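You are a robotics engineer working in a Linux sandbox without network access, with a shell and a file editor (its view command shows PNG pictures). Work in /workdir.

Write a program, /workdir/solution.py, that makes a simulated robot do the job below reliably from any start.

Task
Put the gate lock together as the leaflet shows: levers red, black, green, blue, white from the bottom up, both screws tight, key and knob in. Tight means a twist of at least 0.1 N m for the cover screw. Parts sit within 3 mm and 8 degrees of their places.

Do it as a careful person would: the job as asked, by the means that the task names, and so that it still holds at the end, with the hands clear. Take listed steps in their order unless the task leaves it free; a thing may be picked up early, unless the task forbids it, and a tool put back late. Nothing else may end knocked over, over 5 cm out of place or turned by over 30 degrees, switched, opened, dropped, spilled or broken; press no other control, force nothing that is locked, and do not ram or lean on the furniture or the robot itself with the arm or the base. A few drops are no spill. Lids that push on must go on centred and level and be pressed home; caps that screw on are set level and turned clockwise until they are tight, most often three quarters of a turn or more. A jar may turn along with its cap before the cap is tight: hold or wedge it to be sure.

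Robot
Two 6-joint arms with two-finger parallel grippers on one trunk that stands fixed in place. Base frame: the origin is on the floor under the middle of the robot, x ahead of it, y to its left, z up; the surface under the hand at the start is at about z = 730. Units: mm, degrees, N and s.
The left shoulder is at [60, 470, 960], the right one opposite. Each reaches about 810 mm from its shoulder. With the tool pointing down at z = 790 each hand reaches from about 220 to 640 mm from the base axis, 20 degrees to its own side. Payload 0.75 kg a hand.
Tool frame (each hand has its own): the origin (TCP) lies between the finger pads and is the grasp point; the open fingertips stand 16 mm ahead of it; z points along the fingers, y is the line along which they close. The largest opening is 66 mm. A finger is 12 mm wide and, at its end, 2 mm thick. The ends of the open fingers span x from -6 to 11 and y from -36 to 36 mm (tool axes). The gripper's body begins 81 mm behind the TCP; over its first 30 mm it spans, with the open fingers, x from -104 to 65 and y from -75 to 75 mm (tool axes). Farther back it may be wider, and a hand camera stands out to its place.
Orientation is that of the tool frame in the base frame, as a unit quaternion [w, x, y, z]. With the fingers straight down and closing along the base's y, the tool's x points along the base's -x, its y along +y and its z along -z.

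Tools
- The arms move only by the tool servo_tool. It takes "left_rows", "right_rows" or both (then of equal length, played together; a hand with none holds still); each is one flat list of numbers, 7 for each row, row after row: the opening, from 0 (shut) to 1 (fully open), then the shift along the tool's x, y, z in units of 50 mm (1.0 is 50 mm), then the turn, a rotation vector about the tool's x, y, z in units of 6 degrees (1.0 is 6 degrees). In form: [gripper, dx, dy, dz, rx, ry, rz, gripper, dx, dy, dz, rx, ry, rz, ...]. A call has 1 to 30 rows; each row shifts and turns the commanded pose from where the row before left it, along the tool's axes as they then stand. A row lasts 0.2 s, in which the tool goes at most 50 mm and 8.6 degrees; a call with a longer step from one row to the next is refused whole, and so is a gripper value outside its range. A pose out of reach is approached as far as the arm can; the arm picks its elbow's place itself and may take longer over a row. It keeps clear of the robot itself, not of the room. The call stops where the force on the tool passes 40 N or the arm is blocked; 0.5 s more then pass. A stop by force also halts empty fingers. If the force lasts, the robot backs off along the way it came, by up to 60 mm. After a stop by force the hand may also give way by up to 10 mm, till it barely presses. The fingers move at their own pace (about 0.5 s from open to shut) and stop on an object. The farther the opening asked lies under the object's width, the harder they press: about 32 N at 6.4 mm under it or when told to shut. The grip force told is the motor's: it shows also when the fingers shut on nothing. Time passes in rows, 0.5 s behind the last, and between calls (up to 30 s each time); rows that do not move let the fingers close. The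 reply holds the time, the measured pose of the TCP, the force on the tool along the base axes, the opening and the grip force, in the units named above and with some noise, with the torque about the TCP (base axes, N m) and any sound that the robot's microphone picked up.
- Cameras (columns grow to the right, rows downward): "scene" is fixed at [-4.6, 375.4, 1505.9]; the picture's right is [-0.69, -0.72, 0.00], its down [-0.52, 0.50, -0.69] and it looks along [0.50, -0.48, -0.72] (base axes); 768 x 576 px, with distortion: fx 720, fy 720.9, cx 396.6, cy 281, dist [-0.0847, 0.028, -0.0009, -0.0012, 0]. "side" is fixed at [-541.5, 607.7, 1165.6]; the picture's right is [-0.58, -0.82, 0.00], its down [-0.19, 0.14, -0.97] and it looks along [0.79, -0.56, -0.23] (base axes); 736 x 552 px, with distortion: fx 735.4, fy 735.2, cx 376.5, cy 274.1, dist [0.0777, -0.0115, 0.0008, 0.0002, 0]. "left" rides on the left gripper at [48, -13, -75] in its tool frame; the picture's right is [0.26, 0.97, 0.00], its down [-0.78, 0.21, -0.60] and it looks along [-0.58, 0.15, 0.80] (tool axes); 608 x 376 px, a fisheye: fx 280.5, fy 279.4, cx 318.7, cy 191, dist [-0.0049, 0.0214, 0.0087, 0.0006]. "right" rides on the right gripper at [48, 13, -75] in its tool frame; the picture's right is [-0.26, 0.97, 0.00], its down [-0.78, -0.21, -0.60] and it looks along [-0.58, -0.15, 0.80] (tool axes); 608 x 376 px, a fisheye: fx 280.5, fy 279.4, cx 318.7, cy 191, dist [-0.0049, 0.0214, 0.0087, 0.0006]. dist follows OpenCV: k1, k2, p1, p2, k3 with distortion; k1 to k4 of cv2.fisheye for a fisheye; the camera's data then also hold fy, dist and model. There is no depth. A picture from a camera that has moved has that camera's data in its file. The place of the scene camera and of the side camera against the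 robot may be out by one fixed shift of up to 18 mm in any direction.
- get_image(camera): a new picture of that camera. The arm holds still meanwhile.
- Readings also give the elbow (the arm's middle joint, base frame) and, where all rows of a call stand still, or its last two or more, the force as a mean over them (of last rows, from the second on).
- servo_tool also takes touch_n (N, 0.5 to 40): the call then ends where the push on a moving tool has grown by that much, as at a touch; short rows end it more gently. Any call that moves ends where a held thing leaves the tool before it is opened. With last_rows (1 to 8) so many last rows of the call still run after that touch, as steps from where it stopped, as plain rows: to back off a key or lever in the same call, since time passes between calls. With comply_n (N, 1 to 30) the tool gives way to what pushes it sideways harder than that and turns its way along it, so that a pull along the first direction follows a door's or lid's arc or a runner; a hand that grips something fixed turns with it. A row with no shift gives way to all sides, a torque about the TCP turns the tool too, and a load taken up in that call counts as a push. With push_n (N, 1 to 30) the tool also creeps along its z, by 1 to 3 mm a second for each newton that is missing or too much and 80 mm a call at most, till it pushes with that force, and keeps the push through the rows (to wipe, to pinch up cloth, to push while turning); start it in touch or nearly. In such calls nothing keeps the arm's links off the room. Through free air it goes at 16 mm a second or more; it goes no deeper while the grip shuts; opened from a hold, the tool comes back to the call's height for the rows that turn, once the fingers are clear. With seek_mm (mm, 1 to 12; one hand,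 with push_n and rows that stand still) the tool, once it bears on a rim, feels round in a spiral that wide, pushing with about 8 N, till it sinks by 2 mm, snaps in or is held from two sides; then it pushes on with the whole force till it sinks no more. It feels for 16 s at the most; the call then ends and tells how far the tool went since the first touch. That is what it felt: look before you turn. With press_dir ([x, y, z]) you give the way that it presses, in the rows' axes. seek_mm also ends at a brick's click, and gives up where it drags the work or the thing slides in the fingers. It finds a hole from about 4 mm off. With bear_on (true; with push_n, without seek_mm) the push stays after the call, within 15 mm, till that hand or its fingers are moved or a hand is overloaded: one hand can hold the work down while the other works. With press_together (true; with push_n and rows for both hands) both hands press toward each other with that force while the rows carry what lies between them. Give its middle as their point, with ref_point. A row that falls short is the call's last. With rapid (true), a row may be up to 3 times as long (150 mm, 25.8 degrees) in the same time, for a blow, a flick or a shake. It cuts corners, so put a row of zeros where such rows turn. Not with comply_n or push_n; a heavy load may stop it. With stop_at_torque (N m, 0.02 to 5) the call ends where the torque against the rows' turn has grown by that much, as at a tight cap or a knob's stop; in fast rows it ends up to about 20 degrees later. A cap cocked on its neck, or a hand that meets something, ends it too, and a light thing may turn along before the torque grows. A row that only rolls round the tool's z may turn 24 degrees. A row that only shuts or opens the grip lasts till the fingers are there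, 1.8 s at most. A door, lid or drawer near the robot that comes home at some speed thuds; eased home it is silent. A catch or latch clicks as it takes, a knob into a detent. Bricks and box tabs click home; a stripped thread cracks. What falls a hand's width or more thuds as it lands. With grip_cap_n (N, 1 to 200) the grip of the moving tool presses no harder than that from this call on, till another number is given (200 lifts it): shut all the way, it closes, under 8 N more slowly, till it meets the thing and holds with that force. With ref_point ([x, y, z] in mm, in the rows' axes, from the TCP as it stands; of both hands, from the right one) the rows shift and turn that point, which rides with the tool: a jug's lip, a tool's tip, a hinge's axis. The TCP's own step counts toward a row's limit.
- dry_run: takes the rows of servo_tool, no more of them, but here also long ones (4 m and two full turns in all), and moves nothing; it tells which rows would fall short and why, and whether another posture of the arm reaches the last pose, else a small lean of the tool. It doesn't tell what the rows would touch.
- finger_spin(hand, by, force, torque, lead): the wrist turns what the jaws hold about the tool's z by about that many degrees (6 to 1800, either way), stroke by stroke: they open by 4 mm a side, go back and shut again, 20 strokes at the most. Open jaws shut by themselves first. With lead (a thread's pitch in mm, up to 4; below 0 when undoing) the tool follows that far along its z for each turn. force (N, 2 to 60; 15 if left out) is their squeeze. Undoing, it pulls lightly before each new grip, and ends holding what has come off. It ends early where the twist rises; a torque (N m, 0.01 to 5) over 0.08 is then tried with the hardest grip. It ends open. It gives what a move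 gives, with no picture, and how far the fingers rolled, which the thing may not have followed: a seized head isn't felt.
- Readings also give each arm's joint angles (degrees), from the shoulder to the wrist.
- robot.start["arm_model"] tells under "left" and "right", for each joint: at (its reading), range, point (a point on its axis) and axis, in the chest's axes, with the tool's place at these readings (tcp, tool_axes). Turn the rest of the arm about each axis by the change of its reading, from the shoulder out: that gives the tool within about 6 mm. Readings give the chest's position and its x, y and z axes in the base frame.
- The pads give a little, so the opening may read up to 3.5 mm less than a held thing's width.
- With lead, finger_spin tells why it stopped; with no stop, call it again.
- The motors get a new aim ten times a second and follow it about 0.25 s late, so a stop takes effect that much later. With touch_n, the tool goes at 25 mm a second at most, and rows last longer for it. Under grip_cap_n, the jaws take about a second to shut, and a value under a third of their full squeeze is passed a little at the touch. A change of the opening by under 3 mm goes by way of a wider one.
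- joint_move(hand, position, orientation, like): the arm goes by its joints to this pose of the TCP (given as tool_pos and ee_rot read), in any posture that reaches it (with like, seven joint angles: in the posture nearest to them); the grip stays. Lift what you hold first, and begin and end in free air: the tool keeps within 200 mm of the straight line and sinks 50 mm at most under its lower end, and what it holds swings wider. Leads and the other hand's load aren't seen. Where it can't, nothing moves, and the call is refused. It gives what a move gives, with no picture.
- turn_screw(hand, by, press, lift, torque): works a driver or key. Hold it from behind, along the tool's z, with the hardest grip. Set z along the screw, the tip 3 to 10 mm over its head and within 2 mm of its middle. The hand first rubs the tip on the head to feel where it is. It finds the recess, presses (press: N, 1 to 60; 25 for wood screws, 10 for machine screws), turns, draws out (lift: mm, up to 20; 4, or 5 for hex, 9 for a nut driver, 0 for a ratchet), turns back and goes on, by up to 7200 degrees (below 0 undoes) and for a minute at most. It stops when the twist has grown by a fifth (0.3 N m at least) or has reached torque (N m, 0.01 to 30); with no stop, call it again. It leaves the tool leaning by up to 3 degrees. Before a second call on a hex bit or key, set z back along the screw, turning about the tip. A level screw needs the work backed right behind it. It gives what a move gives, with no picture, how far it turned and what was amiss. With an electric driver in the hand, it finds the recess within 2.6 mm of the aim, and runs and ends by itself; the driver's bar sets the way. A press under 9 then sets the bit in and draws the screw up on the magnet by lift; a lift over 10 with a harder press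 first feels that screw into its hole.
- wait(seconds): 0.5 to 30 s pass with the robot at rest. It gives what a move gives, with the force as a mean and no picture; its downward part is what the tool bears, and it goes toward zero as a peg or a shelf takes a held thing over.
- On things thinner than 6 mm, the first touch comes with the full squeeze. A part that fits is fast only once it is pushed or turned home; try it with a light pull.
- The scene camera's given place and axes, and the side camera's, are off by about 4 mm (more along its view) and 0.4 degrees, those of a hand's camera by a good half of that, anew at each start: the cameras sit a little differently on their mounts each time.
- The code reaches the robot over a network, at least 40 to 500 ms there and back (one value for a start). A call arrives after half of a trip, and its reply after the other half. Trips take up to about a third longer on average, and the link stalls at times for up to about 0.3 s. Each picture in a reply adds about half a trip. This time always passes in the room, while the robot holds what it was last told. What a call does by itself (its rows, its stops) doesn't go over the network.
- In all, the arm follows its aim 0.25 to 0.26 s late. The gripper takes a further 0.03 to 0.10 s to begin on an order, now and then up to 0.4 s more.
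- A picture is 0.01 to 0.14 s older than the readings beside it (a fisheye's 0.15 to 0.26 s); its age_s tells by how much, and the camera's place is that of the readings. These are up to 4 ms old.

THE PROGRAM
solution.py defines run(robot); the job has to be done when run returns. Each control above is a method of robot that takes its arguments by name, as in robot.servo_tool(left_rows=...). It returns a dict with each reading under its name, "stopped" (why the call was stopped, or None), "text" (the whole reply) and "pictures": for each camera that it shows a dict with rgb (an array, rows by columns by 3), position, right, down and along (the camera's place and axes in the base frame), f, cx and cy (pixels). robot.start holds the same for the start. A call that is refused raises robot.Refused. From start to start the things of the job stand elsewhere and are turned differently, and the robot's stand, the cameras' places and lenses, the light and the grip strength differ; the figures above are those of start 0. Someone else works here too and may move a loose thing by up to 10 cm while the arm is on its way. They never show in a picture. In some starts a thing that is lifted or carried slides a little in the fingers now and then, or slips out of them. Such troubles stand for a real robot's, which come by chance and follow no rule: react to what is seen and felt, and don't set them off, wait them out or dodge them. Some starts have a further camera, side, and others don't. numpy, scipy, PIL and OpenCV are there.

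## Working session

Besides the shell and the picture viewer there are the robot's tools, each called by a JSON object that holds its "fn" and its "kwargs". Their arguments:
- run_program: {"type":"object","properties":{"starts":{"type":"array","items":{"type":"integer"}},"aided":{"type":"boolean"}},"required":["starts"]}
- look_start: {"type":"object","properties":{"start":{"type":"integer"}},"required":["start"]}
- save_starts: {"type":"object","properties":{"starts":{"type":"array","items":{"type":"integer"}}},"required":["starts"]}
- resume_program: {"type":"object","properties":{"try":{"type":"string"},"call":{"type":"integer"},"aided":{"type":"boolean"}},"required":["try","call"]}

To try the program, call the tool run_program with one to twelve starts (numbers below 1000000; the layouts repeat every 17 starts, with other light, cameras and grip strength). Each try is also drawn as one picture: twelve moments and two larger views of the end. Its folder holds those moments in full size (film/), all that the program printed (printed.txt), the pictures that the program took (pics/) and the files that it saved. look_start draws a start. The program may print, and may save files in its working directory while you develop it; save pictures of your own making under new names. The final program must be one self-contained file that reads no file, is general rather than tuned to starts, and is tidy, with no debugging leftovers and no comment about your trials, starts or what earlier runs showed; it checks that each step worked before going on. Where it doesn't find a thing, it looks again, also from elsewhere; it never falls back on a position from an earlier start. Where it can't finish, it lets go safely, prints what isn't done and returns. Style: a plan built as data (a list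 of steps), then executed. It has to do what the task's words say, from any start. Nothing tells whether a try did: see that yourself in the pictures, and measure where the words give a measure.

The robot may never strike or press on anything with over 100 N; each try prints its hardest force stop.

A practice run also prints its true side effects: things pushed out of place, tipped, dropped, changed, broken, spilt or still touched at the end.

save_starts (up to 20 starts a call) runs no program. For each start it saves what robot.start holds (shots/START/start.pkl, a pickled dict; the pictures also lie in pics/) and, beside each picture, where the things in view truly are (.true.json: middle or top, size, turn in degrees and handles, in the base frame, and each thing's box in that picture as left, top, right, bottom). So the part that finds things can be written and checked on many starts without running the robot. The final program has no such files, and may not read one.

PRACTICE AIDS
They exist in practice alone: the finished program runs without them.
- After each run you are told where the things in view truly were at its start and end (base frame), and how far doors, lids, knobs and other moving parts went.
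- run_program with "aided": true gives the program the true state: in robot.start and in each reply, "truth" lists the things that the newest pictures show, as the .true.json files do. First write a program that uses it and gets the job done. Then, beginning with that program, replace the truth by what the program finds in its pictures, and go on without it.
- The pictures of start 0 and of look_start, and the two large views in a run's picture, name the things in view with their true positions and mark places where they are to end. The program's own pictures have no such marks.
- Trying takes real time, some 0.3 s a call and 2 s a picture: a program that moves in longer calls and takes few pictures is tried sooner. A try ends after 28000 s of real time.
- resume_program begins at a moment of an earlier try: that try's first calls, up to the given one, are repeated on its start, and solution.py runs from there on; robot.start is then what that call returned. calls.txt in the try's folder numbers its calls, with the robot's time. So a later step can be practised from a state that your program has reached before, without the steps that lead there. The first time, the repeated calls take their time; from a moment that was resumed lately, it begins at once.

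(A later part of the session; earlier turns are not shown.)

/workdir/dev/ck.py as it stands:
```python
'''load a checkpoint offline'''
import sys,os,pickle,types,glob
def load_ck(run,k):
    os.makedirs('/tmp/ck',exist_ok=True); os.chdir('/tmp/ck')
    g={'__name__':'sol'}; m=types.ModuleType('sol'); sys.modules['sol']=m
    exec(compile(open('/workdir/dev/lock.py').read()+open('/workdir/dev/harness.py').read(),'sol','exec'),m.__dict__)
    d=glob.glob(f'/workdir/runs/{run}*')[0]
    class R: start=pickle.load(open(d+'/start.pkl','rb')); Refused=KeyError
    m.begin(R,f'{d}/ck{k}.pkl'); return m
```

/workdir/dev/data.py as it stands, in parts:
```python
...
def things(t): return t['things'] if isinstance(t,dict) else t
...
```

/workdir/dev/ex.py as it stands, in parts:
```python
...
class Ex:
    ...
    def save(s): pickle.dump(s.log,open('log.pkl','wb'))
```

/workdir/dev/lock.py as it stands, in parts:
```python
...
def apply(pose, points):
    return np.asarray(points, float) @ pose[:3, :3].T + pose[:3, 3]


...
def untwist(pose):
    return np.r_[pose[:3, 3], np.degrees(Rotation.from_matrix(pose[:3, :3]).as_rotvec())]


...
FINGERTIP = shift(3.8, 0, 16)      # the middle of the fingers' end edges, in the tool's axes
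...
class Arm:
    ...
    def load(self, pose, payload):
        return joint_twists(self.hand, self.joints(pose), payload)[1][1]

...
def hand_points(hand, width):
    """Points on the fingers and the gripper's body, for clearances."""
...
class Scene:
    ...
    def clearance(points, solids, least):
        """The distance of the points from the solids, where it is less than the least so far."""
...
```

View /workdir/m1.png

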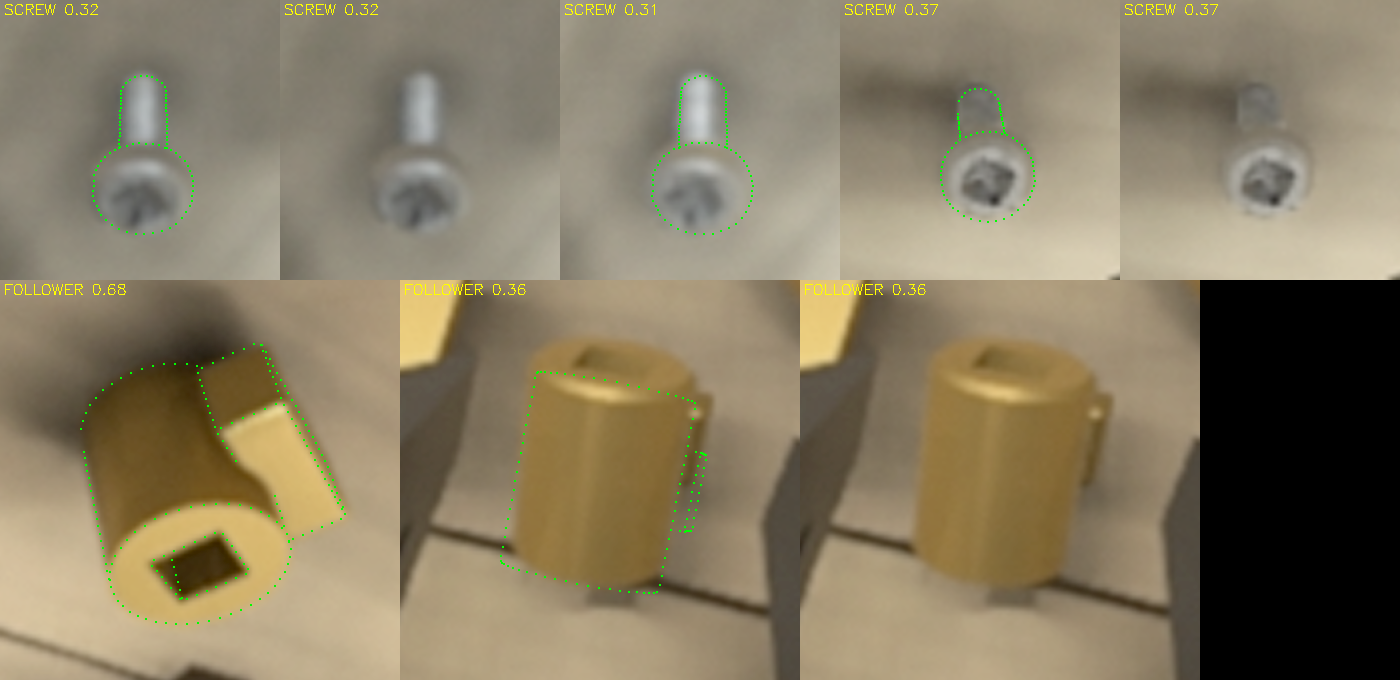

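```bash
cd /workdir; f(){ awk -v a=$2 -v b=$3 '/^STEP/{s=$2} s>=a&&s<=b' runs/064_start$1/dbg.txt | grep -E "STEP|SETBACK|MOVED|DROP|move|find|best|#|grip .* 0 ->|lower" | sed -e 's/  */ /g; s/\[ /[/g; s/ \]/]/g' | cut -c1-125; }; f 116 19 20 | grep -v "^ #.*KEY" | head -64; echo; f 122 3 3 | head -60
```

```text
STEP 19 put the key in call 124 t 227.1 wall 454
 move right lean 21 w 6 cost 1.5 True [551.81 -96.78 735.77] [360. -124.63 743.48]
 lower [-0.25 0.59 0.24] [-3.9 -3.7 0.3]
 grip right 0 -> 5.8 28.6
 move right lean 21 w 6 cost 0.6 True [551.35 -95.44 780.8] [360. -124.63 743.48]
 DROP key mid [480.17 -89.86 789.74]
 grip right 0 -> 0.0 19.1
 SETBACK 137 dropped
 best key block 0.73 [548. -148. 730. 0. 0. 85.99]
 find key block True [548.81 -146.09 730. 0. 0. 86.41]
 best key 0.16 [545.68 -195.99 736. 0. 0. 86.41]
 best key 0.42 [442.84 -88.88 747.29 -29.73 32.7 -88.97]
 find key False False
 best key 0.19 [545.68 -195.99 736. 0. 0. 86.41]
 best key 0.48 [441.47 -88.39 743. -25.89 29.45 -89.77]
STEP 20 put the knob in call 172 t 344.1 wall 614
 move right lean 21 w 46 cost 1.1 True [579.47 -171.02 732.78] [427.53 -103.95 741.4]
 #53 c174 KNOB 0.65/320 [0.68 0.75 -0.4 -0.05 -1.27 -0.24]
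 #54 c174 KNOB 0.66/322 [0.74 0.76 -0.43 -0.03 -1.36 -0.91]
 lower [0.33 -0.27 -2.14] [0.7 0.7 0.6]
 grip right 0 -> 44.7 27.7
 #55 c183 KNOB 0.66/449 [-0.46 -0.11 0.29 0.25 -0.51 -0.23]
 #56 c183 KNOB 0.67/454 [-0.48 -0.1 0.33 0.03 -0.52 -0.88]
 move right lean 20 w 46 cost 0.5 True [581.21 -170.43 780.6] [427.53 -103.95 741.4]
 DROP knob mid [520.32 -131.64 812.63]
 grip right 0 -> 0.1 21.5
 SETBACK 187 dropped
 MOVED gate key [479.0, -87.0, 773.0] [490.0, -7.0, 735.0] -92.0 160.0
 best knob 0.23 [478. -112. 730. 0. 0. 60.]
 best knob 0.54 [519.52 -138.21 734.09 -20.22 -70.94 -34.95]
 find knob True [519.87 -138.77 734.11 -20.36 -72.69 -36.58]
 move None
 SETBACK 195 the hands can't get at the knob
 best knob 0.25 [474. -114. 730. 0. 0. 0.]
 best knob 0.54 [519.82 -138.99 735.68 -20.3 -72.59 -36.35]
 find knob True [520. -138.9 734.38 -20.03 -72.78 -36.95]
 move None
 SETBACK 203 the hands can't get at the knob
 best knob 0.28 [476. -112. 730. 0. 0. 15.]
 best knob 0.55 [519.66 -139.11 734.8 -18.19 -73.56 -40.06]
 find knob True [519.7 -138.98 733.86 -18.03 -73.51 -40.4]
 move left lean 42 w 46 cost 17.9 True [519.7 -138.98 733.86] [427.53 -103.95 741.4]
 #57 c215 KNOB 0.53/291 [0.43 1.5 0.78 0.41 -0.2 0.55]
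 #58 c215 KNOB 0.53/290 [0.45 1.53 0.82 0.38 -0.18 0.58]
 lower [3.71 -0.52 2.4] [-6.2 9.1 9.2]
 grip left 0 -> 44.7 27.8
 MOVED lock case [394.0, -118.0, 748.0] [381.0, -123.0, 748.0] -89.0 -84.0
 MOVED lock cover plate [394.0, -118.0, 767.0] [381.0, -124.0, 767.0] -89.0 -83.0
 MOVED gate key [490.0, -7.0, 735.0] [486.0, -2.0, 735.0] 160.0 137.0
 #59 c226 KNOB 0.13/104 [-0.96 -0.04 0.25 -0.06 -0.19 0.03]
 #60 c226 KNOB 0.20/135 [-2.93 -0.52 0.1 -2.25 -19.36 0.89]
 #61 c226 KNOB 0.14/118 [-1.03 0.17 -0.64 -0.15 0.81 0.2]
 #62 c226 KNOB 0.15/119 [0.69 -0.07 -1.91 -0.85 7.66 1.13]
 #63 c226 KNOB 0.22/150 [-1.26 0.16 0.18 -0.06 0.87 0.02]
 #64 c226 KNOB 0.28/167 [-3.32 0.23 3.59 -0.65 -10.34 0.42]
 #65 c226 KNOB 0.14/103 [0.74 0.09 1.35 -0.08 -0.59 0.04]
 #66 c226 KNOB 0.17/135 [-3.23 -0.07 -3.4 -0.28 -2.56 0.67]
 #67 c226 KNOB 0.23/120 [-1.6 -0.33 -0.05 -0.41 0.74 0.29]
 #68 c226 KNOB 0.28/164 [-1.95 0.28 4.63 -0.74 8.89 0.79]
 #69 c226 KNOB 0.14/117 [-0.17 0.28 -1.84 0.56 0.05 -0.42]
 #70 c226 KNOB 0.19/165 [5.86 0.47 -2.33 -1.33 19.31 2.12]
 #71 c226 KNOB 0.20/126 [-2.39 0.03 1.05 0.08 1.64 -0.14]
 #72 c226 KNOB 0.30/157 [-1.34 0.27 9.02 0.6 7.7 -0.55]
 SETBACK 226 the knob doesn't show between the fingers

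STEP 3 put the red lever in call 92 t 165.5 wall 380
 move right lean 28 w 30 cost 6.4 True [447.06 80.49 744.] [404.68 -175.62 739.58]
 #42 c94 red lever 0.84/642 [0.44 0.71 -0.21 0.05 -0.02 -0.38]
 #43 c94 red lever 0.85/643 [0.44 0.71 -0.2 0.05 -0.02 -0.39]
 lower [-1.23 0.23 0.97] [-3.8 -4.7 2.]
 grip right 0 -> 29.2 20.3
 #44 c101 red lever 0.17/157 [2.69 -0.19 -0.81 0.01 -1.95 -0.84]
 #45 c101 red lever 0.23/222 [4.54 0.46 0.16 1.59 3.94 -1.81]
 #46 c101 red lever 0.16/142 [0.18 0.16 -0.07 0.63 -1.61 -0.24]
 #47 c101 red lever 0.18/179 [3.43 0.08 3.84 1.83 -13.1 -0.93]
 #48 c101 red lever 0.15/138 [0.66 -0.63 -1.56 -0.84 2.35 -2.14]
 #49 c101 red lever 0.16/144 [4.2 0.26 1.06 -0.13 -16.37 -0.96]
 #50 c101 red lever 0.12/59 [-0.14 0.02 -0.23 -0.07 1.01 0.07]
 #51 c101 red lever 0.18/176 [4.59 0.07 0.25 1.67 -20.59 -0.29]
 #52 c101 red lever 0.13/123 [-0.62 0.04 0.5 0.01 -0.32 -0.03]
 #53 c101 red lever 0.21/189 [0.26 -0.1 3.55 -0.92 -21.61 -2.79]
 #54 c101 red lever 0.13/45 [0.54 0.22 2.68 0.53 3.49 0.56]
 #55 c101 red lever 0.22/76 [-0.31 0.01 4.29 1.94 0.7 0.03]
 #56 c101 red lever 0.17/152 [-0.48 0.12 1.04 0.16 -2.85 0.41]
 #57 c101 red lever 0.18/167 [-0.64 0.11 0.64 -1.06 -3.58 -0.26]
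 SETBACK 101 the red lever doesn't show between the fingers
 best red lever 0.8 [453.85 87.39 744. -0. -0. -91.87]
 #58 c111 red lever 0.83/488 [-0.63 -1.62 0.07 0.03 -0. 4.94]
 #59 c111 red lever 0.85/469 [0.21 0.08 -0.1 0.01 0.03 0.23]
 #60 c111 red lever 0.82/478 [0.26 -0.05 -0.11 0.03 0. 0.1]
 find red lever True [449.78 88.07 744. 0. 0. -86.79]
 move left lean 14 w 30 cost 1.4 False [449.78 88.07 744.] [272.95 -22.5 730.]
 #61 c113 red lever 0.70/689 [-0.64 0.14 0.11 0.07 0.19 0.13]
 #62 c113 red lever 0.70/687 [-0.65 0.13 0.12 0.07 0.2 0.14]
 lower [0.59 -1.74 1.56] [-3.4 3.8 7.2]
 grip left 0 -> 29.3 20.7
 #63 c122 red lever 0.67/645 [0.19 0.06 -0.05 0.16 -0.25 0.94]
 #64 c122 red lever 0.67/646 [0.21 0.08 -0.07 0.23 -0.25 1.01]
 move left lean 14 w 30 cost 0.5 False [452.09 88.39 788.86] [272.95 -22.5 730.]
 DROP red lever mid [380.9 31.36 825.24]
 grip left 0 -> 0.2 16.4
 SETBACK 126 dropped
 MOVED brass door knob [407.0, -40.0, 767.0] [418.0, -96.0, 745.0] -120.0 -66.0
 best red lever 0.39 [399.85 51.39 730. -0. -0. -91.87]
 best red lever 0.47 [403.77 1.45 731.99 -2.76 27.22 -174.25]
 find red lever True [403.86 1.33 731.31 -2.73 27.18 -174.05]
 move right lean 10 w 41 cost 5.1 True [403.86 1.33 731.31] [403.95 -175.7 739.5]
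 #65 c137 red lever 0.41/289 [0.43 4.9 -2.16 0.22 0.39 -5.72]
 #66 c137 red lever 0.41/293 [0.38 5.21 -1.63 0.16 0.63 -6.41]
 SETBACK 137 the red lever isn't where it was
 best red lever 0.32 [399.85 49.39 730. -0. -0. -91.87]
 best red lever 0.45 [403.76 1.61 733.13 0.47 31.83 -173.24]
 find red lever True [404.06 1.18 730.78 -0.21 30.53 -173.71]
 move right lean 20 w 41 cost 6.2 True [404.06 1.18 730.78] [403.95 -175.7 739.5]
 #67 c150 red lever 0.38/364 [0.3 1. -1.03 0.03 -0.12 0.95]
 #68 c150 red lever 0.38/361 [0.28 1.02 -1.07 0.03 -0.11 0.99]
 SETBACK 150 the red lever isn't where it was
 best red lever 0.39 [399.85 49.39 730. -0. -0. -91.87]
 best red lever 0 False
 find red lever True [398.77 51.62 730.02 0.27 0.23 -88.36]
 move None
 #69 c162 white lever 0.65/658 [-0.67 0.24 -0.25 0.04 0.15 0.05]
 #70 c162 white lever 0.65/656 [-0.67 0.24 -0.25 0.04 0.16 0.06]
 lower [1.55 -0.51 1.77] [-2.8 5.3 9.9]
 grip left 0 -> 29.1 21.0
```

```bash
cd /workdir; f(){ awk -v a=$2 -v b=$3 '/^STEP/{s=$2} s>=a&&s<=b' runs/064_start$1/dbg.txt | grep -E "${4:-STEP|SETBACK|MOVED|DROP|move|find|best|#|grip .* 0 ->|lower|seated|tip|meet}" | sed -e 's/  */ /g; s/\[ /[/g; s/ \]/]/g' | cut -c1-118; }; f 117 3 3 | head -44; echo; f 111 21 21 | head -48; echo; f 119 8 8 | head -36; f 117 8 8 "SETBACK|seated|adjusted|drag|TRUE"
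```

```text
STEP 3 put the red lever in call 131 t 304.2 wall 609
 move left lean 28 w 30 cost 4.2 True [490.49 238.44 744.] [431.39 -76.8 739.9]
 #34 c133 red lever 0.66/684 [-1.12 -1.22 0.57 0.04 0.22 0.15]
 #35 c133 red lever 0.66/684 [-1.15 -1.22 0.61 0.04 0.24 0.17]
 lower [-0.08 -1.05 1.49] [-3.7 0.6 4.4]
 grip left 0 -> 29.2 32.4
 DROP red lever lift [491.05 239.2 789.53]
 grip left 0 -> 0.1 25.7
 SETBACK 144 dropped
 best red lever 0.85 [490.41 239.62 744. -0. -0. -105.98]
 #36 c153 red lever 0.88/452 [0.09 -1.64 0.09 0. 0.01 -3.47]
 #37 c153 red lever 0.89/459 [0.54 0.52 0.07 -0. 0. -0.04]
 #38 c153 red lever 0.85/434 [-0.18 0.57 0.08 0. 0. -0.05]
 find red lever True [490.91 238.83 744. -0. -0. -109.5]
 move left lean 28 w 30 cost 4.1 True [490.91 238.83 744.] [431.39 -76.8 739.9]
 #39 c155 red lever 0.66/684 [-0.17 -0.12 0.36 0.08 0.21 0.17]
 #40 c155 red lever 0.67/687 [-0.18 -0.12 0.38 0.08 0.23 0.17]
 lower [2.35 -0.84 1.29] [-1.6 2.1 10.6]
 grip left 0 -> 29.1 33.5
 #41 c164 red lever 0.64/561 [-0.59 0.02 0.3 0.82 0.07 0.75]
 #42 c164 red lever 0.65/567 [-0.83 0.1 0.7 0.96 -0. 0.81]
 move left lean 29 w 30 cost 1.2 True [493.24 237.08 788.89] [431.39 -76.8 739.9]
 SETBACK 165 stopped in row 10 (left hand): the held thing left the tool; the commanded pose is now the measured one
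 best red lever 0.29 [534.34 176.31 744. -0. -0. -120.1]
 best red lever 0.55 [508.13 166.19 748.06 46.72 -115. -63.94]
 find red lever True [508.28 166.32 748.03 46.58 -115.07 -64.03]
 move None
 SETBACK 174 the hands can't get at the red lever
 best red lever 0.79 [440.41 257.62 744. -0. -0. -105.98]
 find red lever True [442.1 255.39 743.77 0.25 0.65 -109.23]
 move None
 SETBACK 182 the hands can't get at the red lever
 best red lever 0.78 [390.41 273.62 730. -0. -0. -105.98]
 find red lever True [391.18 272.77 731.8 -0.47 0.6 -109.13]
 move None
 #43 c192 blue lever 0.68/733 [-0.56 1.55 0.45 0.04 0.3 0.13]
 #44 c192 blue lever 0.68/733 [-0.57 1.55 0.45 0.04 0.3 0.14]
 lower [-0.35 -0.82 0.84] [-2.1 0.1 9.2]
 grip left 0 -> 29.0 33.0
 MOVED blue-marked lock lever [379.0, 254.0, 746.0] [378.0, 255.0, 791.0] -108.0 -109.0
 #45 c200 blue lever 0.78/815 [-0.12 0.04 0.12 0.19 0.17 -0.09]
 #46 c200 blue lever 0.78/815 [-0.13 0.03 0.12 0.29 0.17 -0.07]
 MOVED blue-marked lock lever [378.0, 255.0, 791.0] [319.0, 32.0, 757.0] -109.0 -44.0
 #47 c202 blue lever 0.75/784 [-0.08 0.05 0.12 0.08 0.17 -0.05]

STEP 21 driver test call 250 t 480.6 wall 794
 #93 c252 DRIVER 0.72/368 [0.86 -1. 0.28 -0. 0.14 -0.18]
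 #94 c252 DRIVER 0.72/362 [0.87 -1.02 0.26 -0. 0.13 -0.2]
 lower [0.45 -0.44 -2.21] [0.6 0.4 0.8]
 grip right 0 -> 31.0 32.4
 SETBACK 260 stopped in row 5 (right hand): the held thing left the tool; the commanded pose is now the measured one
 MOVED cross screwdriver [314.0, -137.0, 745.0] [310.0, -136.0, 745.0] -94.0 -96.0
 best screwdriver 0.73 [318.03 -133.75 742. 3.92 3.43 -97.55]
 best screwdriver 0.73 [315.11 -132.85 742.14 68.89 -68.31 -76.98]
 find screwdriver True [315.07 -132.84 742.13 3.89 3.21 -94.3]
 #95 c271 DRIVER 0.59/315 [0.18 -1.04 -0.84 0.01 -0.28 -0.11]
 #96 c271 DRIVER 0.59/316 [0.17 -1.03 -0.84 0. -0.3 -0.11]
 lower [-0.1 -0.01 0.78] [-2.4 -2.3 0.7]
 grip right 0 -> 32.0 32.0
 MOVED cross screwdriver [310.0, -136.0, 745.0] [310.0, -137.0, 790.0] -96.0 -95.0
 #97 c278 DRIVER 0.61/326 [0.86 0.28 0.28 0.35 -1.49 -0.79]
 #98 c278 DRIVER 0.61/326 [0.86 0.22 0.3 0.76 -1.56 -0.85]
 tip right [[173.41 -2. 9.65]
 DROP screwdriver mid [252.23 -69.3 877.98]
 grip right 0 -> 0.0 23.4
 SETBACK 282 dropped
 best screwdriver 0.3 [245.98 -31.75 742. 3.45 3.7 -85.9]
 best screwdriver 0.31 [242.65 -24.79 740.01 26.13 -15.91 -83.52]
 find screwdriver True [242.91 -27.75 742.43 3.55 3.7 -84.06]
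 #99 c292 DRIVER 0.37/139 [-0.31 -0.28 -0.25 -0.01 -0.18 -5.55]
 #100 c292 DRIVER 0.39/149 [-2.4 -1. -0.38 -0. -0.21 -6.49]
 lower [0.9 -0.24 0.7] [0.8 1.8 1.8]
 grip right 0 -> 0.0 24.9
 SETBACK 299 the fingers missed the screwdriver
 best screwdriver 0.32 [243.98 36.25 742. 3.45 3.7 -85.9]
 best screwdriver 0.31 [242.94 -12.03 740.38 86.63 -70.15 -63.2]
 find screwdriver True [242.28 38.82 742.15 3.45 3.57 -83.81]
 #101 c310 DRIVER 0.29/106 [1.4 2.43 0.29 0.01 0.14 -0.89]
 #102 c310 DRIVER 0.30/111 [1.52 2.87 0.34 0.02 0.23 -0.4]
 SETBACK 310 the screwdriver isn't where it was
 best screwdriver 0.44 [245.98 170.25 742. 3.45 3.7 -85.9]
 best screwdriver 0.35 [241.37 100.33 740.94 84.39 -66.73 -66.78]
 find screwdriver True [241.48 174.36 742.73 3.62 3.75 -83.77]
 SETBACK 320 the hands can't get at the screwdriver

STEP 8 put the latch in call 78 t 168.2 wall 367
 move right lean 0 w 18 cost 3.8 True [342.01 -413.41 730.] [515.65 -126.11 743.65]
 #25 c80 LATCH 0.70/547 [-2.35 -0.21 0.18 0.25 -0.11 0.05]
 #26 c80 LATCH 0.70/547 [-2.36 -0.21 0.17 0.26 -0.11 0.04]
 lower [-0.95 -0.15 0.06] [0.3 0.4 1.]
 grip right 0 -> 17.5 33.4
 #27 c87 LATCH 0.72/603 [0.92 -0.13 -0.35 -0.3 -0.09 0.76]
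 #28 c87 LATCH 0.74/598 [1.26 0.09 -1.21 0.04 0.24 0.83]
 move right lean 0 w 18 cost 1.1 True [340.23 -411.85 775.45] [515.65 -126.11 743.65]
 DROP latch mid [448.41 -316.3 789.56]
 grip right 0 -> 0.3 25.7
 SETBACK 91 dropped
 best latch 0.44 [488. -298.88 730. 0. 0. 80.36]
 best latch 0.49 [478.08 -309.48 741.04 -54.15 73.75 -71.42]
 find latch True [478.18 -309.52 741.09 -54.1 73.64 -71.45]
 move right lean 54 w 8 cost 23.0 True [478.18 -309.52 741.09] [515.65 -126.11 743.65]
 #29 c102 LATCH 0.42/285 [-2.25 3. 0.6 -0.24 0.49 -2.73]
 #30 c102 LATCH 0.42/285 [-2.27 3.01 0.58 -0.25 0.44 -2.75]
 SETBACK 102 the latch isn't where it was
 best latch 0.46 [486. -298.88 730. 0. 0. 80.36]
 best latch 0.58 [476.7 -307.48 741.47 -58.39 82.33 -66.57]
 find latch True [476.76 -308.28 742.55 -58.14 80.88 -67.98]
 move right lean 63 w 8 cost 23.5 True [476.76 -308.28 742.55] [515.65 -126.11 743.65]
 #31 c113 LATCH 0.51/241 [-0.28 1.8 0.37 -0.24 0.5 -0.36]
 #32 c113 LATCH 0.51/242 [-0.29 1.82 0.32 -0.25 0.52 -0.38]
 lower [-0.02 -0.9 -0.46] [-3.1 -2. 1.4]
 grip right 0 -> 0.0 24.5
 SETBACK 120 the fingers missed the latch
 best latch 0.45 [486. -298.88 730. 0. 0. 80.36]
 best latch 0 False
 find latch True [486.79 -304.19 731.08 -1.63 2.37 81.25]
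 move right lean 10 w 18 cost 3.8 True [486.79 -304.19 731.08] [515.65 -126.11 743.65]
 #33 c131 LATCH 0.48/289 [2.46 -1.2 0.21 -0.4 -0.47 -0.02]
 #34 c131 LATCH 0.48/289 [2.58 -1.22 0.11 -0.35 -0.38 -0.03]
 lower [0.39 0.79 0.99] [-2.5 -0.4 3.8]
 grip right 0 -> 7.5 32.9
 adjusted [0.19 -0.35 -0.51]
 seated latch True [2.62 -0.26 0.05 0. 0. 1.]
 seated latch True [2.17 0.84 0.03 0.02 0.03 -0.56]
 seated latch True [1.8 0.68 0.03 0.02 0.01 -0.39]
 seated latch True [2.27 -0.06 0.01 -0.02 0.02 0.47]
 SETBACK 269 the latch isn't in its place
 drag [-0.5 2.21 0.01] [509.62 -199.83 755.7] [-5.3 -2.5 1.8]
 seated latch True [2.32 0.18 0.06 0.01 0.07 0.23]
 seated latch True [2.2 0.64 0.01 0.02 0.02 -0.36]
 seated latch True [1.85 0.39 0.03 0.01 0.01 -0.19]
 seated latch True [2.32 -0.23 0. -0.01 0.02 0.68]
 SETBACK 289 the latch isn't in its place
 drag [-0.52 2.26 0.01] [510.07 -195.9 755.27] [-3.7 -1.7 0.]
 seated latch True [1.65 0.14 -0.04 0.01 -0.02 0.25]
 seated latch True [1.27 0.08 0.01 0.01 -0.01 0.2]
 TRUE 8 latch [0.9 0.3 0. 1.]
```

```bash
cd /workdir/dev; OMP_NUM_THREADS=1 python3 vf.py 064_start122 44p,66 1; cp ../m1.png ../m2.png; OMP_NUM_THREADS=1 python3 vf.py 064_start116 58,64 1; cd ..; python3 -c "
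from PIL import Image
a=Image.open('m2.png');b=Image.open('m1.png');m=Image.new('RGB',(max(a.width,b.width),a.height+b.height));m.paste(a,(0,0));m.paste(b,(0,a.height));m.save('m1.png')"
```

```text
(no output)
```

View /workdir/m1.png

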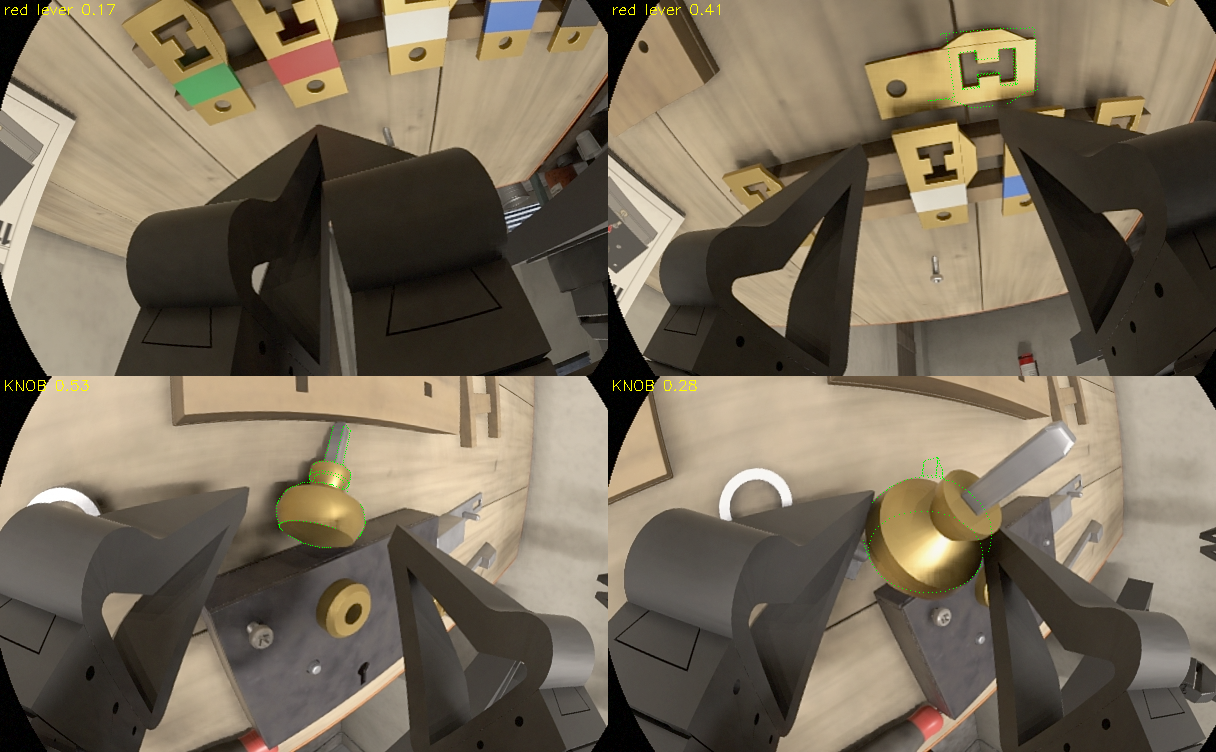

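```bash
cd /workdir/dev; OMP_NUM_THREADS=1 python3 - <<'E'
import pickle,numpy as np,sys
sys.path.insert(0,'/workdir/dev')
from ck import load_ck
m=load_ck('064_start115',3); sc=m.HANDS.scene
C=pickle.load(open('/workdir/runs/064_start115/calls.pkl','rb'))
for c in C:
    if 23<=c['call']<=52 and c['hand']=='right' and len(c['aims']) and c['pose'][2,3]<775:
        pts=m.apply(c['pose'],m.hand_points('right',23.4))
        print(c['call'],c['aims'][-1][:3].round(1),c['q'][:3].round(1),c['force'],m.apply(c['pose'],m.FINGERTIP[:3,3]).round(1),{n:round(sc.clearance(pts,[(sc.things[n].shape,sc.things[n].pose)],20),1) for n in('key','knob','key block')})
print(m.untwist(sc.things['key block'].pose),m.untwist(sc.things['knob'].pose),m.HANDS.arms['right'].errors.round(1))
E
OMP_NUM_THREADS=1 python3 vf.py 064_start115 1,3 1; cat ../src/20_shapes.py | sed -n 1,140p
```

```text
23 [32.9 64.3 44.5] [33.1 65.3 44.8] [-4.5 -2.8  0.9] [640.5 -60.3 755.1] {'key': np.float64(14.3), 'knob': np.float64(-0.5), 'key block': np.float64(13.4)}
24 [33.5 65.8 42.6] [33.6 66.5 43.3] [-5.7 -2.3  1.8] [640.5 -59.9 748.2] {'key': np.float64(10.0), 'knob': np.float64(-0.4), 'key block': np.float64(7.9)}
25 [33.9 67.2 40.8] [33.7 67.8 41.5] [-6.  -2.4  1.3] [640.6 -61.6 741.2] {'key': np.float64(8.8), 'knob': np.float64(-0.4), 'key block': np.float64(3.3)}
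26 [34.2 68.  39.5] [33.9 68.3 41. ] [-3.7 -1.9  2. ] [639.9 -61.1 738.9] {'key': np.float64(7.6), 'knob': np.float64(-0.4), 'key block': np.float64(0.7)}
27 [34.2 68.3 39.4] [34.  68.3 40.9] [-1.7 -1.8  2.6] [640.2 -60.8 738.9] {'key': np.float64(7.6), 'knob': np.float64(-0.0), 'key block': np.float64(0.7)}
28 [34.2 68.5 39.3] [34.  68.4 40.8] [-0.4 -0.2  3.6] [640.9 -60.3 739.2] {'key': np.float64(7.9), 'knob': np.float64(0.6), 'key block': np.float64(1.2)}
35 [32.4 63.2 48.4] [32.3 63.8 49.3] [-1.  -1.1  1.4] [640.6 -61.3 755.8] {'key': np.float64(13.2), 'knob': np.float64(-4.0), 'key block': np.float64(11.9)}
36 [32.8 64.7 46.1] [32.5 65.7 46.7] [-5.  -2.5  1.2] [640.9 -63.3 744.6] {'key': np.float64(10.1), 'knob': np.float64(-4.0), 'key block': np.float64(5.1)}
37 [33.  66.2 44. ] [32.9 66.9 44.4] [-4.7 -2.9  3.3] [643.  -60.6 743.5] {'key': np.float64(7.7), 'knob': np.float64(-1.8), 'key block': np.float64(4.1)}
38 [33.3 66.9 42.5] [33.  67.2 43.6] [-2.8 -2.3  4.9] [641.7 -61.1 741.8] {'key': np.float64(6.9), 'knob': np.float64(-1.6), 'key block': np.float64(2.3)}
39 [33.3 67.2 42.4] [33.  67.2 43.6] [-2.5 -2.2  6.4] [641.6 -60.8 741.8] {'key': np.float64(6.6), 'knob': np.float64(-1.5), 'key block': np.float64(2.3)}
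46 [32.5 63.1 49.3] [32.4 63.6 50.3] [0.8 0.3 1.5] [638.1 -62.3 752.6] {'key': np.float64(12.3), 'knob': np.float64(-3.9), 'key block': np.float64(8.1)}
47 [32.8 64.6 46.4] [32.6 65.1 48.1] [-4.7 -3.1  2.1] [639.6 -63.6 744.9] {'key': np.float64(9.9), 'knob': np.float64(-4.0), 'key block': np.float64(3.8)}
48 [33.1 66.1 44.2] [32.9 66.5 45. ] [-1.2  0.3  2. ] [640.7 -61.  743.3] {'key': np.float64(7.0), 'knob': np.float64(-1.3), 'key block': np.float64(3.8)}
49 [33.3 66.8 42.7] [33.1 66.8 44.3] [-4.5 -4.   5.3] [641.8 -61.6 742.3] {'key': np.float64(7.1), 'knob': np.float64(-1.3), 'key block': np.float64(2.7)}
50 [33.3 67.  42.6] [33.1 67.2 43.7] [-4.1 -3.6  6.7] [642.9 -61.  742.2] {'key': np.float64(7.4), 'knob': np.float64(-1.4), 'key block': np.float64(3.0)}
[576.56 -88.28 730.     0.     0.    89.04] [ 576.4  -138.64  738.72    0.03   -0.3    -0.  ] [ 0.1  0.1 -0.1 -2.7  1.4 -2.4  0.   0.1  0.1  0.2 -0.  -0.  -0.2  0.2 -0.1 -0.  -0.1 -0.   0.2  0.9 -0.3]


# ---------------------------------------------------------------- solid models

def circle(x, y, radius, sides):
    a = np.arange(sides) * 2 * np.pi / sides
    radius *= 1 + (np.pi / sides) ** 2 / 3
    return np.c_[x + radius * np.cos(a), y + radius * np.sin(a)]


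def prism(outline, z0, z1):
    return np.array([np.c_[outline, np.full(len(outline), z)] for z in (z0, z1)], float)


def box(x0, x1, y0, y1, z0, z1):
    return prism([(x0, y0), (x1, y0), (x1, y1), (x0, y1)], z0, z1)


def lathe(profile, x=0, y=0, sides=16):
    return np.array([np.c_[circle(x, y, r, sides), np.full(sides, z)] for r, z in profile])


def rod(x, y, radius, z0, z1, sides=16):
    return lathe([(radius, z0), (radius, z1)], x, y, sides)


def area_normal(ring):
    return np.cross(ring - ring[0], np.roll(ring, -1, 0) - ring[0]).sum(0)


MARKS = ("line", "red", "black", "green", "blue", "white")


class Shape:
    """Pieces, each a stack of rings and a kind: a material, "hole", "pit" or one of the flat MARKS."""

    def __init__(self, pieces, step=2.0):
        self.pieces, self.step = pieces, step
        lines, faces = [], []
        for rings, kind in pieces:
            if area_normal(rings[0]) @ (rings[-1] - rings[0]).mean(0) < 0:
                rings = rings[:, ::-1]
            lines += [(*line, rings.shape[1] == 4) for line in self._lines(rings, kind)]
            faces += self._faces(rings, kind)
        self.triangles, self.normals, self.signs = map(np.array, zip(*faces))
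        start, end, first, second, marked, square = map(np.array, zip(*lines))
        lengths = np.linalg.norm(end - start, axis=1)
        counts = np.maximum(1, np.round(lengths / step)).astype(int)
        line = np.repeat(np.arange(len(counts)), counts)
        along = np.concatenate([(np.arange(n) + 0.5) / n for n in counts])
        self.points = start[line] + (end - start)[line] * along[:, None]
        self.tangents = unit(end - start)[line]
        self.lengths = (lengths / counts)[line]
        self.sides, self.square = (first[line], second[line]), square[line]
        self.sharp = (((first * second).sum(1) < 0.8) | marked)[line]
        solids = [rings for rings, kind in pieces if kind not in ("hole", "pit", *MARKS)]
        self.corners = np.concatenate([rings.reshape(-1, 3) for rings in solids])
        self.middle = (self.corners.min(0) + self.corners.max(0)) / 2
        self.radius = np.linalg.norm(self.corners - self.middle, axis=1).max()
        self.blocks = np.array([self._block(rings) for rings in solids])

    def square_parts(self):
        """The same shape, with only the edges of its square pieces counting."""
        shape = Shape(self.pieces, self.step)
        shape.lengths = shape.lengths * shape.square
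        return shape

    @staticmethod
    def _normals(rings, kind):
        """Outward normals of the bottom cap, the side faces and the top cap."""
        following = np.roll(rings, -1, 1)
        sides = unit(np.cross(following[1:] - rings[:-1], rings[1:] - following[:-1]))
        top, bottom = unit(area_normal(rings[-1])), -unit(area_normal(rings[0]))
        return top if kind == "pit" else bottom, -sides if kind in ("hole", "pit") else sides, top

    def _lines(self, rings, kind):
        bottom, sides, top = self._normals(rings, kind)
        levels, n = rings.shape[:2]
        if kind in MARKS:
            return [(rings[-1, j - 1], rings[-1, j], top, top, True) for j in range(n)]
        normals = np.concatenate([np.tile(bottom, (1, n, 1)), sides, np.tile(top, (1, n, 1))])
        return ([(rings[i, j], rings[i, (j + 1) % n], normals[i, j], normals[i + 1, j], False)
                 for i in range(levels) for j in range(n)]
                + [(rings[i, j], rings[i + 1, j], sides[i, j - 1], sides[i, j], False)
                   for i in range(levels - 1) for j in range(n)])

    def _faces(self, rings, kind):
        """Triangles with a sign: the caps of holes and pits cancel the faces that they lie in."""
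        if kind in MARKS:
            return []
        bottom, sides, top = self._normals(rings, kind)
        levels, n = rings.shape[:2]
        faces = []
        for i, j in itertools.product(range(levels - 1), range(n)):
            a, b, c, d = rings[i, j], rings[i, (j + 1) % n], rings[i + 1, (j + 1) % n], rings[i + 1, j]
            faces += [((a, b, c), sides[i, j], 1), ((a, c, d), sides[i, j], 1)]
        for ring, normal, cut in ((rings[0], bottom, kind == "hole"), (rings[-1], top, kind in ("hole", "pit"))):
            areas = np.cross(ring[1:-1] - ring[0], ring[2:] - ring[0]) @ top
            faces += [((ring[0], ring[j], ring[j + 1]), normal, np.sign(area) * (-1 if cut else 1))
                      for j, area in enumerate(areas, 1) if abs(area) > 1e-6]
        return faces

    @staticmethod
    def _block(rings):
        """The room that a piece takes as seen from above: middle, half size, radius of its corners, and top."""
        low, high = rings.min((0, 1)), rings.max((0, 1))
        half = (high - low)[:2] / 2
        round_piece = abs(half[0] - half[1]) < 0.01 and rings.shape[1] > 8
        return np.r_[low[:2] + half, half, half[0] * round_piece, high[2]]

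    def hits(self, eye, points):
        """Which faces, of those that are turned to the eye, lie between it and each point."""
        facing = np.flatnonzero(((eye - self.triangles[:, 0]) * self.normals).sum(1) > 0)
        corners = self.triangles[facing] - eye
        planes = np.cross(corners, np.roll(corners, -1, 1))
        volume = (planes[:, 0] * corners[:, 2]).sum(1)
        planes = (planes * np.sign(volume)[:, None, None]).astype(np.float32)
        rays = (points - eye - 0.7 * unit(points - eye) + (3e-4, 6e-4, 1e-4)).astype(np.float32)
        a, b, c = (rays @ planes[:, k].T for k in range(3))
        return facing, (a > 0) & (b > 0) & (c > 0) & (a + b + c > np.abs(volume).astype(np.float32))

    def hides(self, eye, points):
        facing, crossed = self.hits(eye, points)
        return crossed @ self.signs[facing].astype(np.float32) > 0.5

    def seen_edges(self, eye):
        view = unit(eye - self.points)
        a, b = ((view * normals).sum(1) for normals in self.sides)
        index = np.flatnonzero(np.where(self.sharp, (a > 0.03) | (b > 0.03), a * b < 0))
        return index[~self.hides(eye, self.points[index] + 0.15 * (self.sides[0] + self.sides[1])[index])]

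    def distance(self, points):
        """Rough distance of each point from the solid and the room under it, below zero inside."""
        rounding, dz = self.blocks[:, 4], points[:, 2:] - self.blocks[:, 5]
        dx, dy = (np.abs(points[:, [k]] - self.blocks[:, k]) - self.blocks[:, k + 2] + rounding for k in (0, 1))
        flat = np.hypot(np.maximum(dx, 0), np.maximum(dy, 0)) + np.minimum(np.maximum(dx, dy), 0) - rounding
        return (np.hypot(np.maximum(flat, 0), np.maximum(dz, 0)) + np.minimum(np.maximum(flat, dz), 0)).min(1)
```

View /workdir/m1.png

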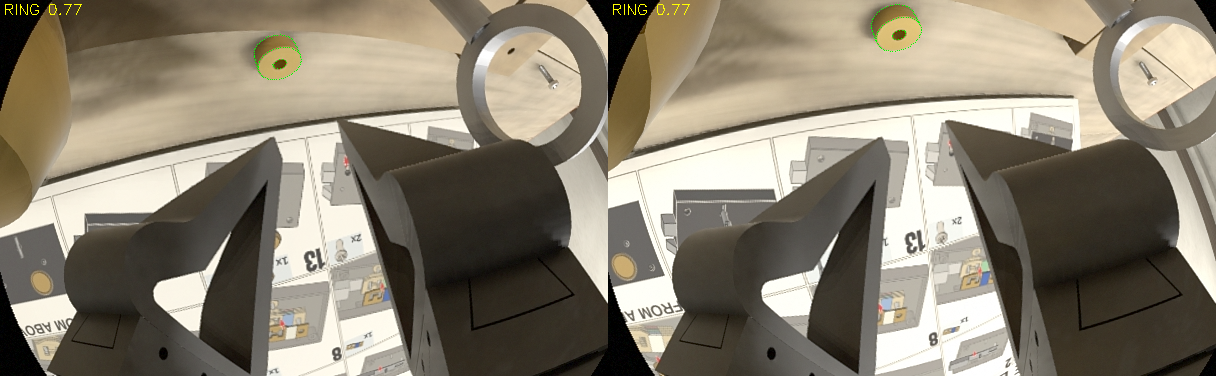

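```bash
cd /workdir; cat src/30_vision.py
```

```text
# ---------------------------------------------------------------- pictures and edge fitting

TRUST = 0.15    # the weight of a pixel's length of edge; it is low as the errors along an edge go together


def sample(image, pixels):
    pixels = pixels.astype(np.float32)
    return cv2.remap(image, pixels[..., 0], pixels[..., 1], cv2.INTER_LINEAR, borderMode=cv2.BORDER_REPLICATE)


class Picture:
    """A fisheye picture from a hand, with the arm's state when it was taken."""

    def __init__(self, arm, data):
        self.arm, self.q, self.width = arm, arm.q.copy(), arm.width
        self.data, self.rgb = data, data["rgb"]
        self.focal, self.centre = np.array([data["f"], data["fy"]]), np.array([data["cx"], data["cy"]])
        self.distortion = data["dist"]
        self.image = cv2.GaussianBlur(np.sqrt(self.rgb.astype(np.float32) + 6) * 16, (0, 0), 0.6)
        self.responses = self.materials = None
        self.update()

    def update(self):
        """Take over the arm's newest calibration."""
        self.tool = self.arm.true_pose(self.q)
        self.pose = self.tool @ self.arm.mount
        self.eye = self.pose[:3, 3]

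    def project(self, points):
        local = (points - self.eye) @ self.pose[:3, :3]
        radius = np.hypot(local[..., 0], local[..., 1]) + 1e-9
        theta = np.arctan2(radius, local[..., 2])
        t, (k1, k2, k3, k4) = theta * theta, self.distortion
        scale = theta * (1 + t * (k1 + t * (k2 + t * (k3 + t * k4)))) / radius
        return local[..., :2] * scale[..., None] * self.focal + self.centre

    def rays(self, pixels):
        flat = (pixels - self.centre) / self.focal
        radius = np.linalg.norm(flat, axis=-1) + 1e-9
        grid = np.linspace(0, 1.4, 60)
        theta = np.interp(radius, grid * np.polyval([*self.distortion[::-1], 1], grid * grid), grid)
        local = np.concatenate([flat * (np.sin(theta) / radius)[..., None], np.cos(theta)[..., None]], -1)
        return local @ self.pose[:3, :3].T

    def inside(self, pixels):
        height, width = self.rgb.shape[:2]
        u, v = pixels[..., 0], pixels[..., 1]
        return (u > 3) & (u < width - 4) & (v > 3) & (v < height - 4) & (np.hypot(u - width / 2, v - height / 2) < 295)

    def fingers(self):
        return finger_shadows(self.tool, self.width)

    def hidden(self, points, solids):
        """Which points lie behind one of the (shape, pose) pairs."""
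        covered = np.zeros(len(points), bool)
        for shape, pose in solids:
            eye, local = apply(inv(pose), self.eye), apply(inv(pose), points)
            rays, middle = unit(local - eye), shape.middle - eye
            near = ~covered & (np.linalg.norm(np.cross(rays, middle), axis=1) < shape.radius)
            if near.any():
                covered[near] = shape.hides(eye, local[near])
        return covered

    def outline(self, shape, pose, solids):
        """The visible edge points of a shape: in space, in the picture, their normals and their weights."""
        index = shape.seen_edges(apply(inv(pose), self.eye))
        index = index[(shape.lengths[index] > 0) & self.inside(self.project(apply(pose, shape.points[index])))]
        index = index[~self.hidden(apply(pose, shape.points[index]), solids)]
        points = apply(pose, shape.points[index])
        pixels = self.project(points)
        along = (self.project(points + 0.1 * shape.tangents[index] @ pose[:3, :3].T) - pixels) * 10
        weights = np.minimum(np.linalg.norm(along, axis=1) * shape.lengths[index], 4)
        return points, pixels, unit(along)[:, ::-1] * (1, -1), weights

    def gradients(self, points, pivot):
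        """How the points move in the picture with a twist about the pivot: n x 2 x 6."""
        pixels = self.project(points)
        moves = np.stack([(self.project(points + 0.01 * axis) - pixels) * 100 for axis in pivot[:3, :3].T], -1)
        return np.concatenate([moves, np.radians(np.cross(apply(inv(pivot), points)[:, None], moves))], -1)

    def nearest_edges(self, pixels, normals, reach):
        """For each point, how far along its normal the likeliest edge lies, and how clear it is."""
        steps = np.arange(-reach - 1.5, reach + 1.51, 0.5)
        lines = pixels[:, None] + normals[:, None] * steps[:, None]
        along = normals[:, None, ::-1] * (1, -1)
        profile = sum(sample(self.image, lines + k * along) for k in (-1, 0, 1)) / 3
        slope = np.linalg.norm(profile[:, 2:] - profile[:, :-2], axis=2) / math.sqrt(3)
        before, here, after, steps = slope[:, :-2], slope[:, 1:-1], slope[:, 2:], steps[2:-2]
        peak = (here >= after) & (here > before) & (here > 1.25)
        best = (peak * (here / (here + 5)) ** 2 * np.exp(-0.5 * (steps / (0.6 * reach)) ** 2)).argmax(1)
        at = np.arange(len(pixels)), best
        a, b, c = before[at], here[at], after[at]
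        return steps[best] + 0.5 * np.clip(0.5 * (a - c) / (a - 2 * b + c - 1e-6), -1, 1), peak[at] * b * b / (b * b + 6)

    def edge_response(self, level):
        """Edge strength (0 to 255) in twelve directions, spread widely (level 0) to not at all (level 2)."""
        if self.responses is None:
            gx, gy = (cv2.Sobel(self.image, cv2.CV_32F, *d, scale=1 / 8) for d in ((1, 0), (0, 1)))
            mean = np.full((1, 3), 1 / 3)
            cos, sin = cv2.transform(gx * gx - gy * gy, mean), cv2.transform(2 * gx * gy, mean)
            size = cv2.magnitude(cos, sin) + 1e-6
            maps = [(255 * np.maximum(cos * math.cos(a) + sin * math.sin(a), 0) ** 2 / (size * (size + 9))).astype(np.uint8)
                    for a in np.arange(12) * np.pi / 6]
            self.responses = [np.stack([cv2.GaussianBlur(cv2.dilate(m, np.ones((r + 1, r + 1))), (0, 0), 0.5 + r / 2)
                                        for m in maps]) for r in (4, 2, 0)]
        return self.responses[level]


@dataclass
class Fit:
    pose: np.ndarray
    length: float = 1.0             # of the model's visible edges, in pixels
    support: float = 0.0            # the part of that length which the pictures bear out
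    information: np.ndarray = None  # about the shape's own axes

    @property
    def score(self):
        return self.support / self.length


@dataclass
class Guess:
    """A shape at a pose that may be off by sigma (mm, degrees) in the pivot's axes."""
    shape: Shape
    pose: np.ndarray
    pivot: np.ndarray
    sigma: tuple
    solids: list = field(default_factory=list)
    behind_fingers: bool = True

    def moved(self, x):
        return self.pivot @ twist(x) @ inv(self.pivot) @ self.pose

    def outline(self, picture, x):
        solids = self.solids + (picture.fingers() if self.behind_fingers else [])
        return picture.outline(self.shape, self.moved(x), solids)

    def refine(self, pictures, x=np.zeros(6), reaches=(4, 3, 2, 2)):
        """Pull the model's edges onto the nearest ones in the pictures."""
        prior = np.diag(1 / np.array(self.sigma, float) ** 2)
        for reach in reaches:
            rows = []
            for picture in pictures:
                points, pixels, normals, lengths = self.outline(picture, x)
                if len(points) >= 8:
                    pivot = frame(self.pivot[:3, :3], apply(self.pivot, x[:3]))
                    slopes = np.einsum("nk,nkj->nj", normals, picture.gradients(points, pivot))
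                    rows.append((slopes, lengths, *picture.nearest_edges(pixels, normals, reach)))
            if not rows:
                return Fit(self.pose)
            slopes, lengths, offsets, clarity = map(np.concatenate, zip(*rows))
            step = np.zeros(6)
            for width in (0.7, 0.45, 0.3):
                misfit = (offsets - slopes @ step) / (width * reach)
                weights = TRUST * clarity * lengths * (2 / reach / (1 + misfit**2)) ** 2
                information = slopes.T @ (slopes * weights[:, None])
                step = np.linalg.solve(information + prior, slopes.T @ (weights * offsets) - prior @ x)
            x = np.r_[x[:3] + step[:3], untwist(twist(step) @ twist(x))[3:]]
        support = clarity * lengths @ np.exp(-0.5 * ((offsets - slopes @ step) / 0.6) ** 2)
        carry = adjoint(inv(pivot) @ self.moved(x))
        return Fit(self.moved(x), lengths.sum(), support, carry.T @ information @ carry)

    def search(self, pictures, tries=2000, keep=3):
        """Try many poses around the guess against the edge maps, and refine the best few."""
        random, sigma = np.random.default_rng(0), np.array(self.sigma, float)
        views, metric = [], np.zeros((6, 6))
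        for picture in pictures:
            points, pixels, normals, lengths = self.outline(picture, np.zeros(6))
            if len(points) >= 8:
                some = random.permutation(len(points))[:max(60, 160 // len(pictures))]
                moves, normals = picture.gradients(points[some], self.pivot), normals[some]
                direction = np.round(np.arctan2(normals[:, 1], normals[:, 0]) * 12 / np.pi).astype(int) % 12
                views.append((picture, pixels[some] + 0.5, moves, direction, lengths[some] * len(points) / len(some)))
                slopes = np.einsum("nk,nkj->nj", normals, moves)
                metric += slopes.T @ slopes / len(some)
        if not views:
            return Fit(self.pose)
        metric /= len(views)

        def rate(xs, level):
            total = 0
            for picture, pixels, moves, direction, lengths in views:
                response = picture.edge_response(level)
                u, v = (np.clip(pixels[:, k] + xs @ moves[:, k].T, 0, response.shape[2 - k] - 1).astype(int)
                        for k in (0, 1))
                total = total + response[direction, v, u] @ lengths / 255
            return total / sum(view[4].sum() for view in views) - 0.004 * ((xs / sigma) ** 2).sum(1)

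        xs = random.normal(size=(tries, 6)) * sigma
        xs[0] = 0
        xs = xs[np.argsort(-rate(xs, 0))[:40]]
        for level, spread in ((0, 3), (0, 2), (1, 1.5), (1, 1), (2, 0.6)):
            scatter = np.linalg.cholesky(np.linalg.inv(metric * 3 / spread**2 + np.diag(2 / sigma**2)))
            near = xs[:, None] + random.normal(size=(len(xs), 40, 6)) @ scatter.T
            near[:, 0] = xs
            rates = rate(near.reshape(-1, 6), level).reshape(len(xs), -1)
            xs = near[np.arange(len(xs)), rates.argmax(1)][np.argsort(-rates.max(1))]
        distinct = []
        for x in xs:
            if all((x - other) @ metric @ (x - other) > 2 for other in distinct):
                distinct.append(x)
        return max((self.refine(pictures, x) for x in distinct[:keep]), key=lambda fit: fit.score)

    def search_twice(self, picture, wider, margin=0.03):
        """The fit near the guess, unless a wider search finds a clearly better one; few edges tell less."""
        near = self.search([picture])
        far = replace(self, sigma=np.hypot(self.sigma, wider)).search([picture])
        better = far.score > near.score + margin + 16 / (far.support + 1) and far.support > near.support
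        return far if better else near
```

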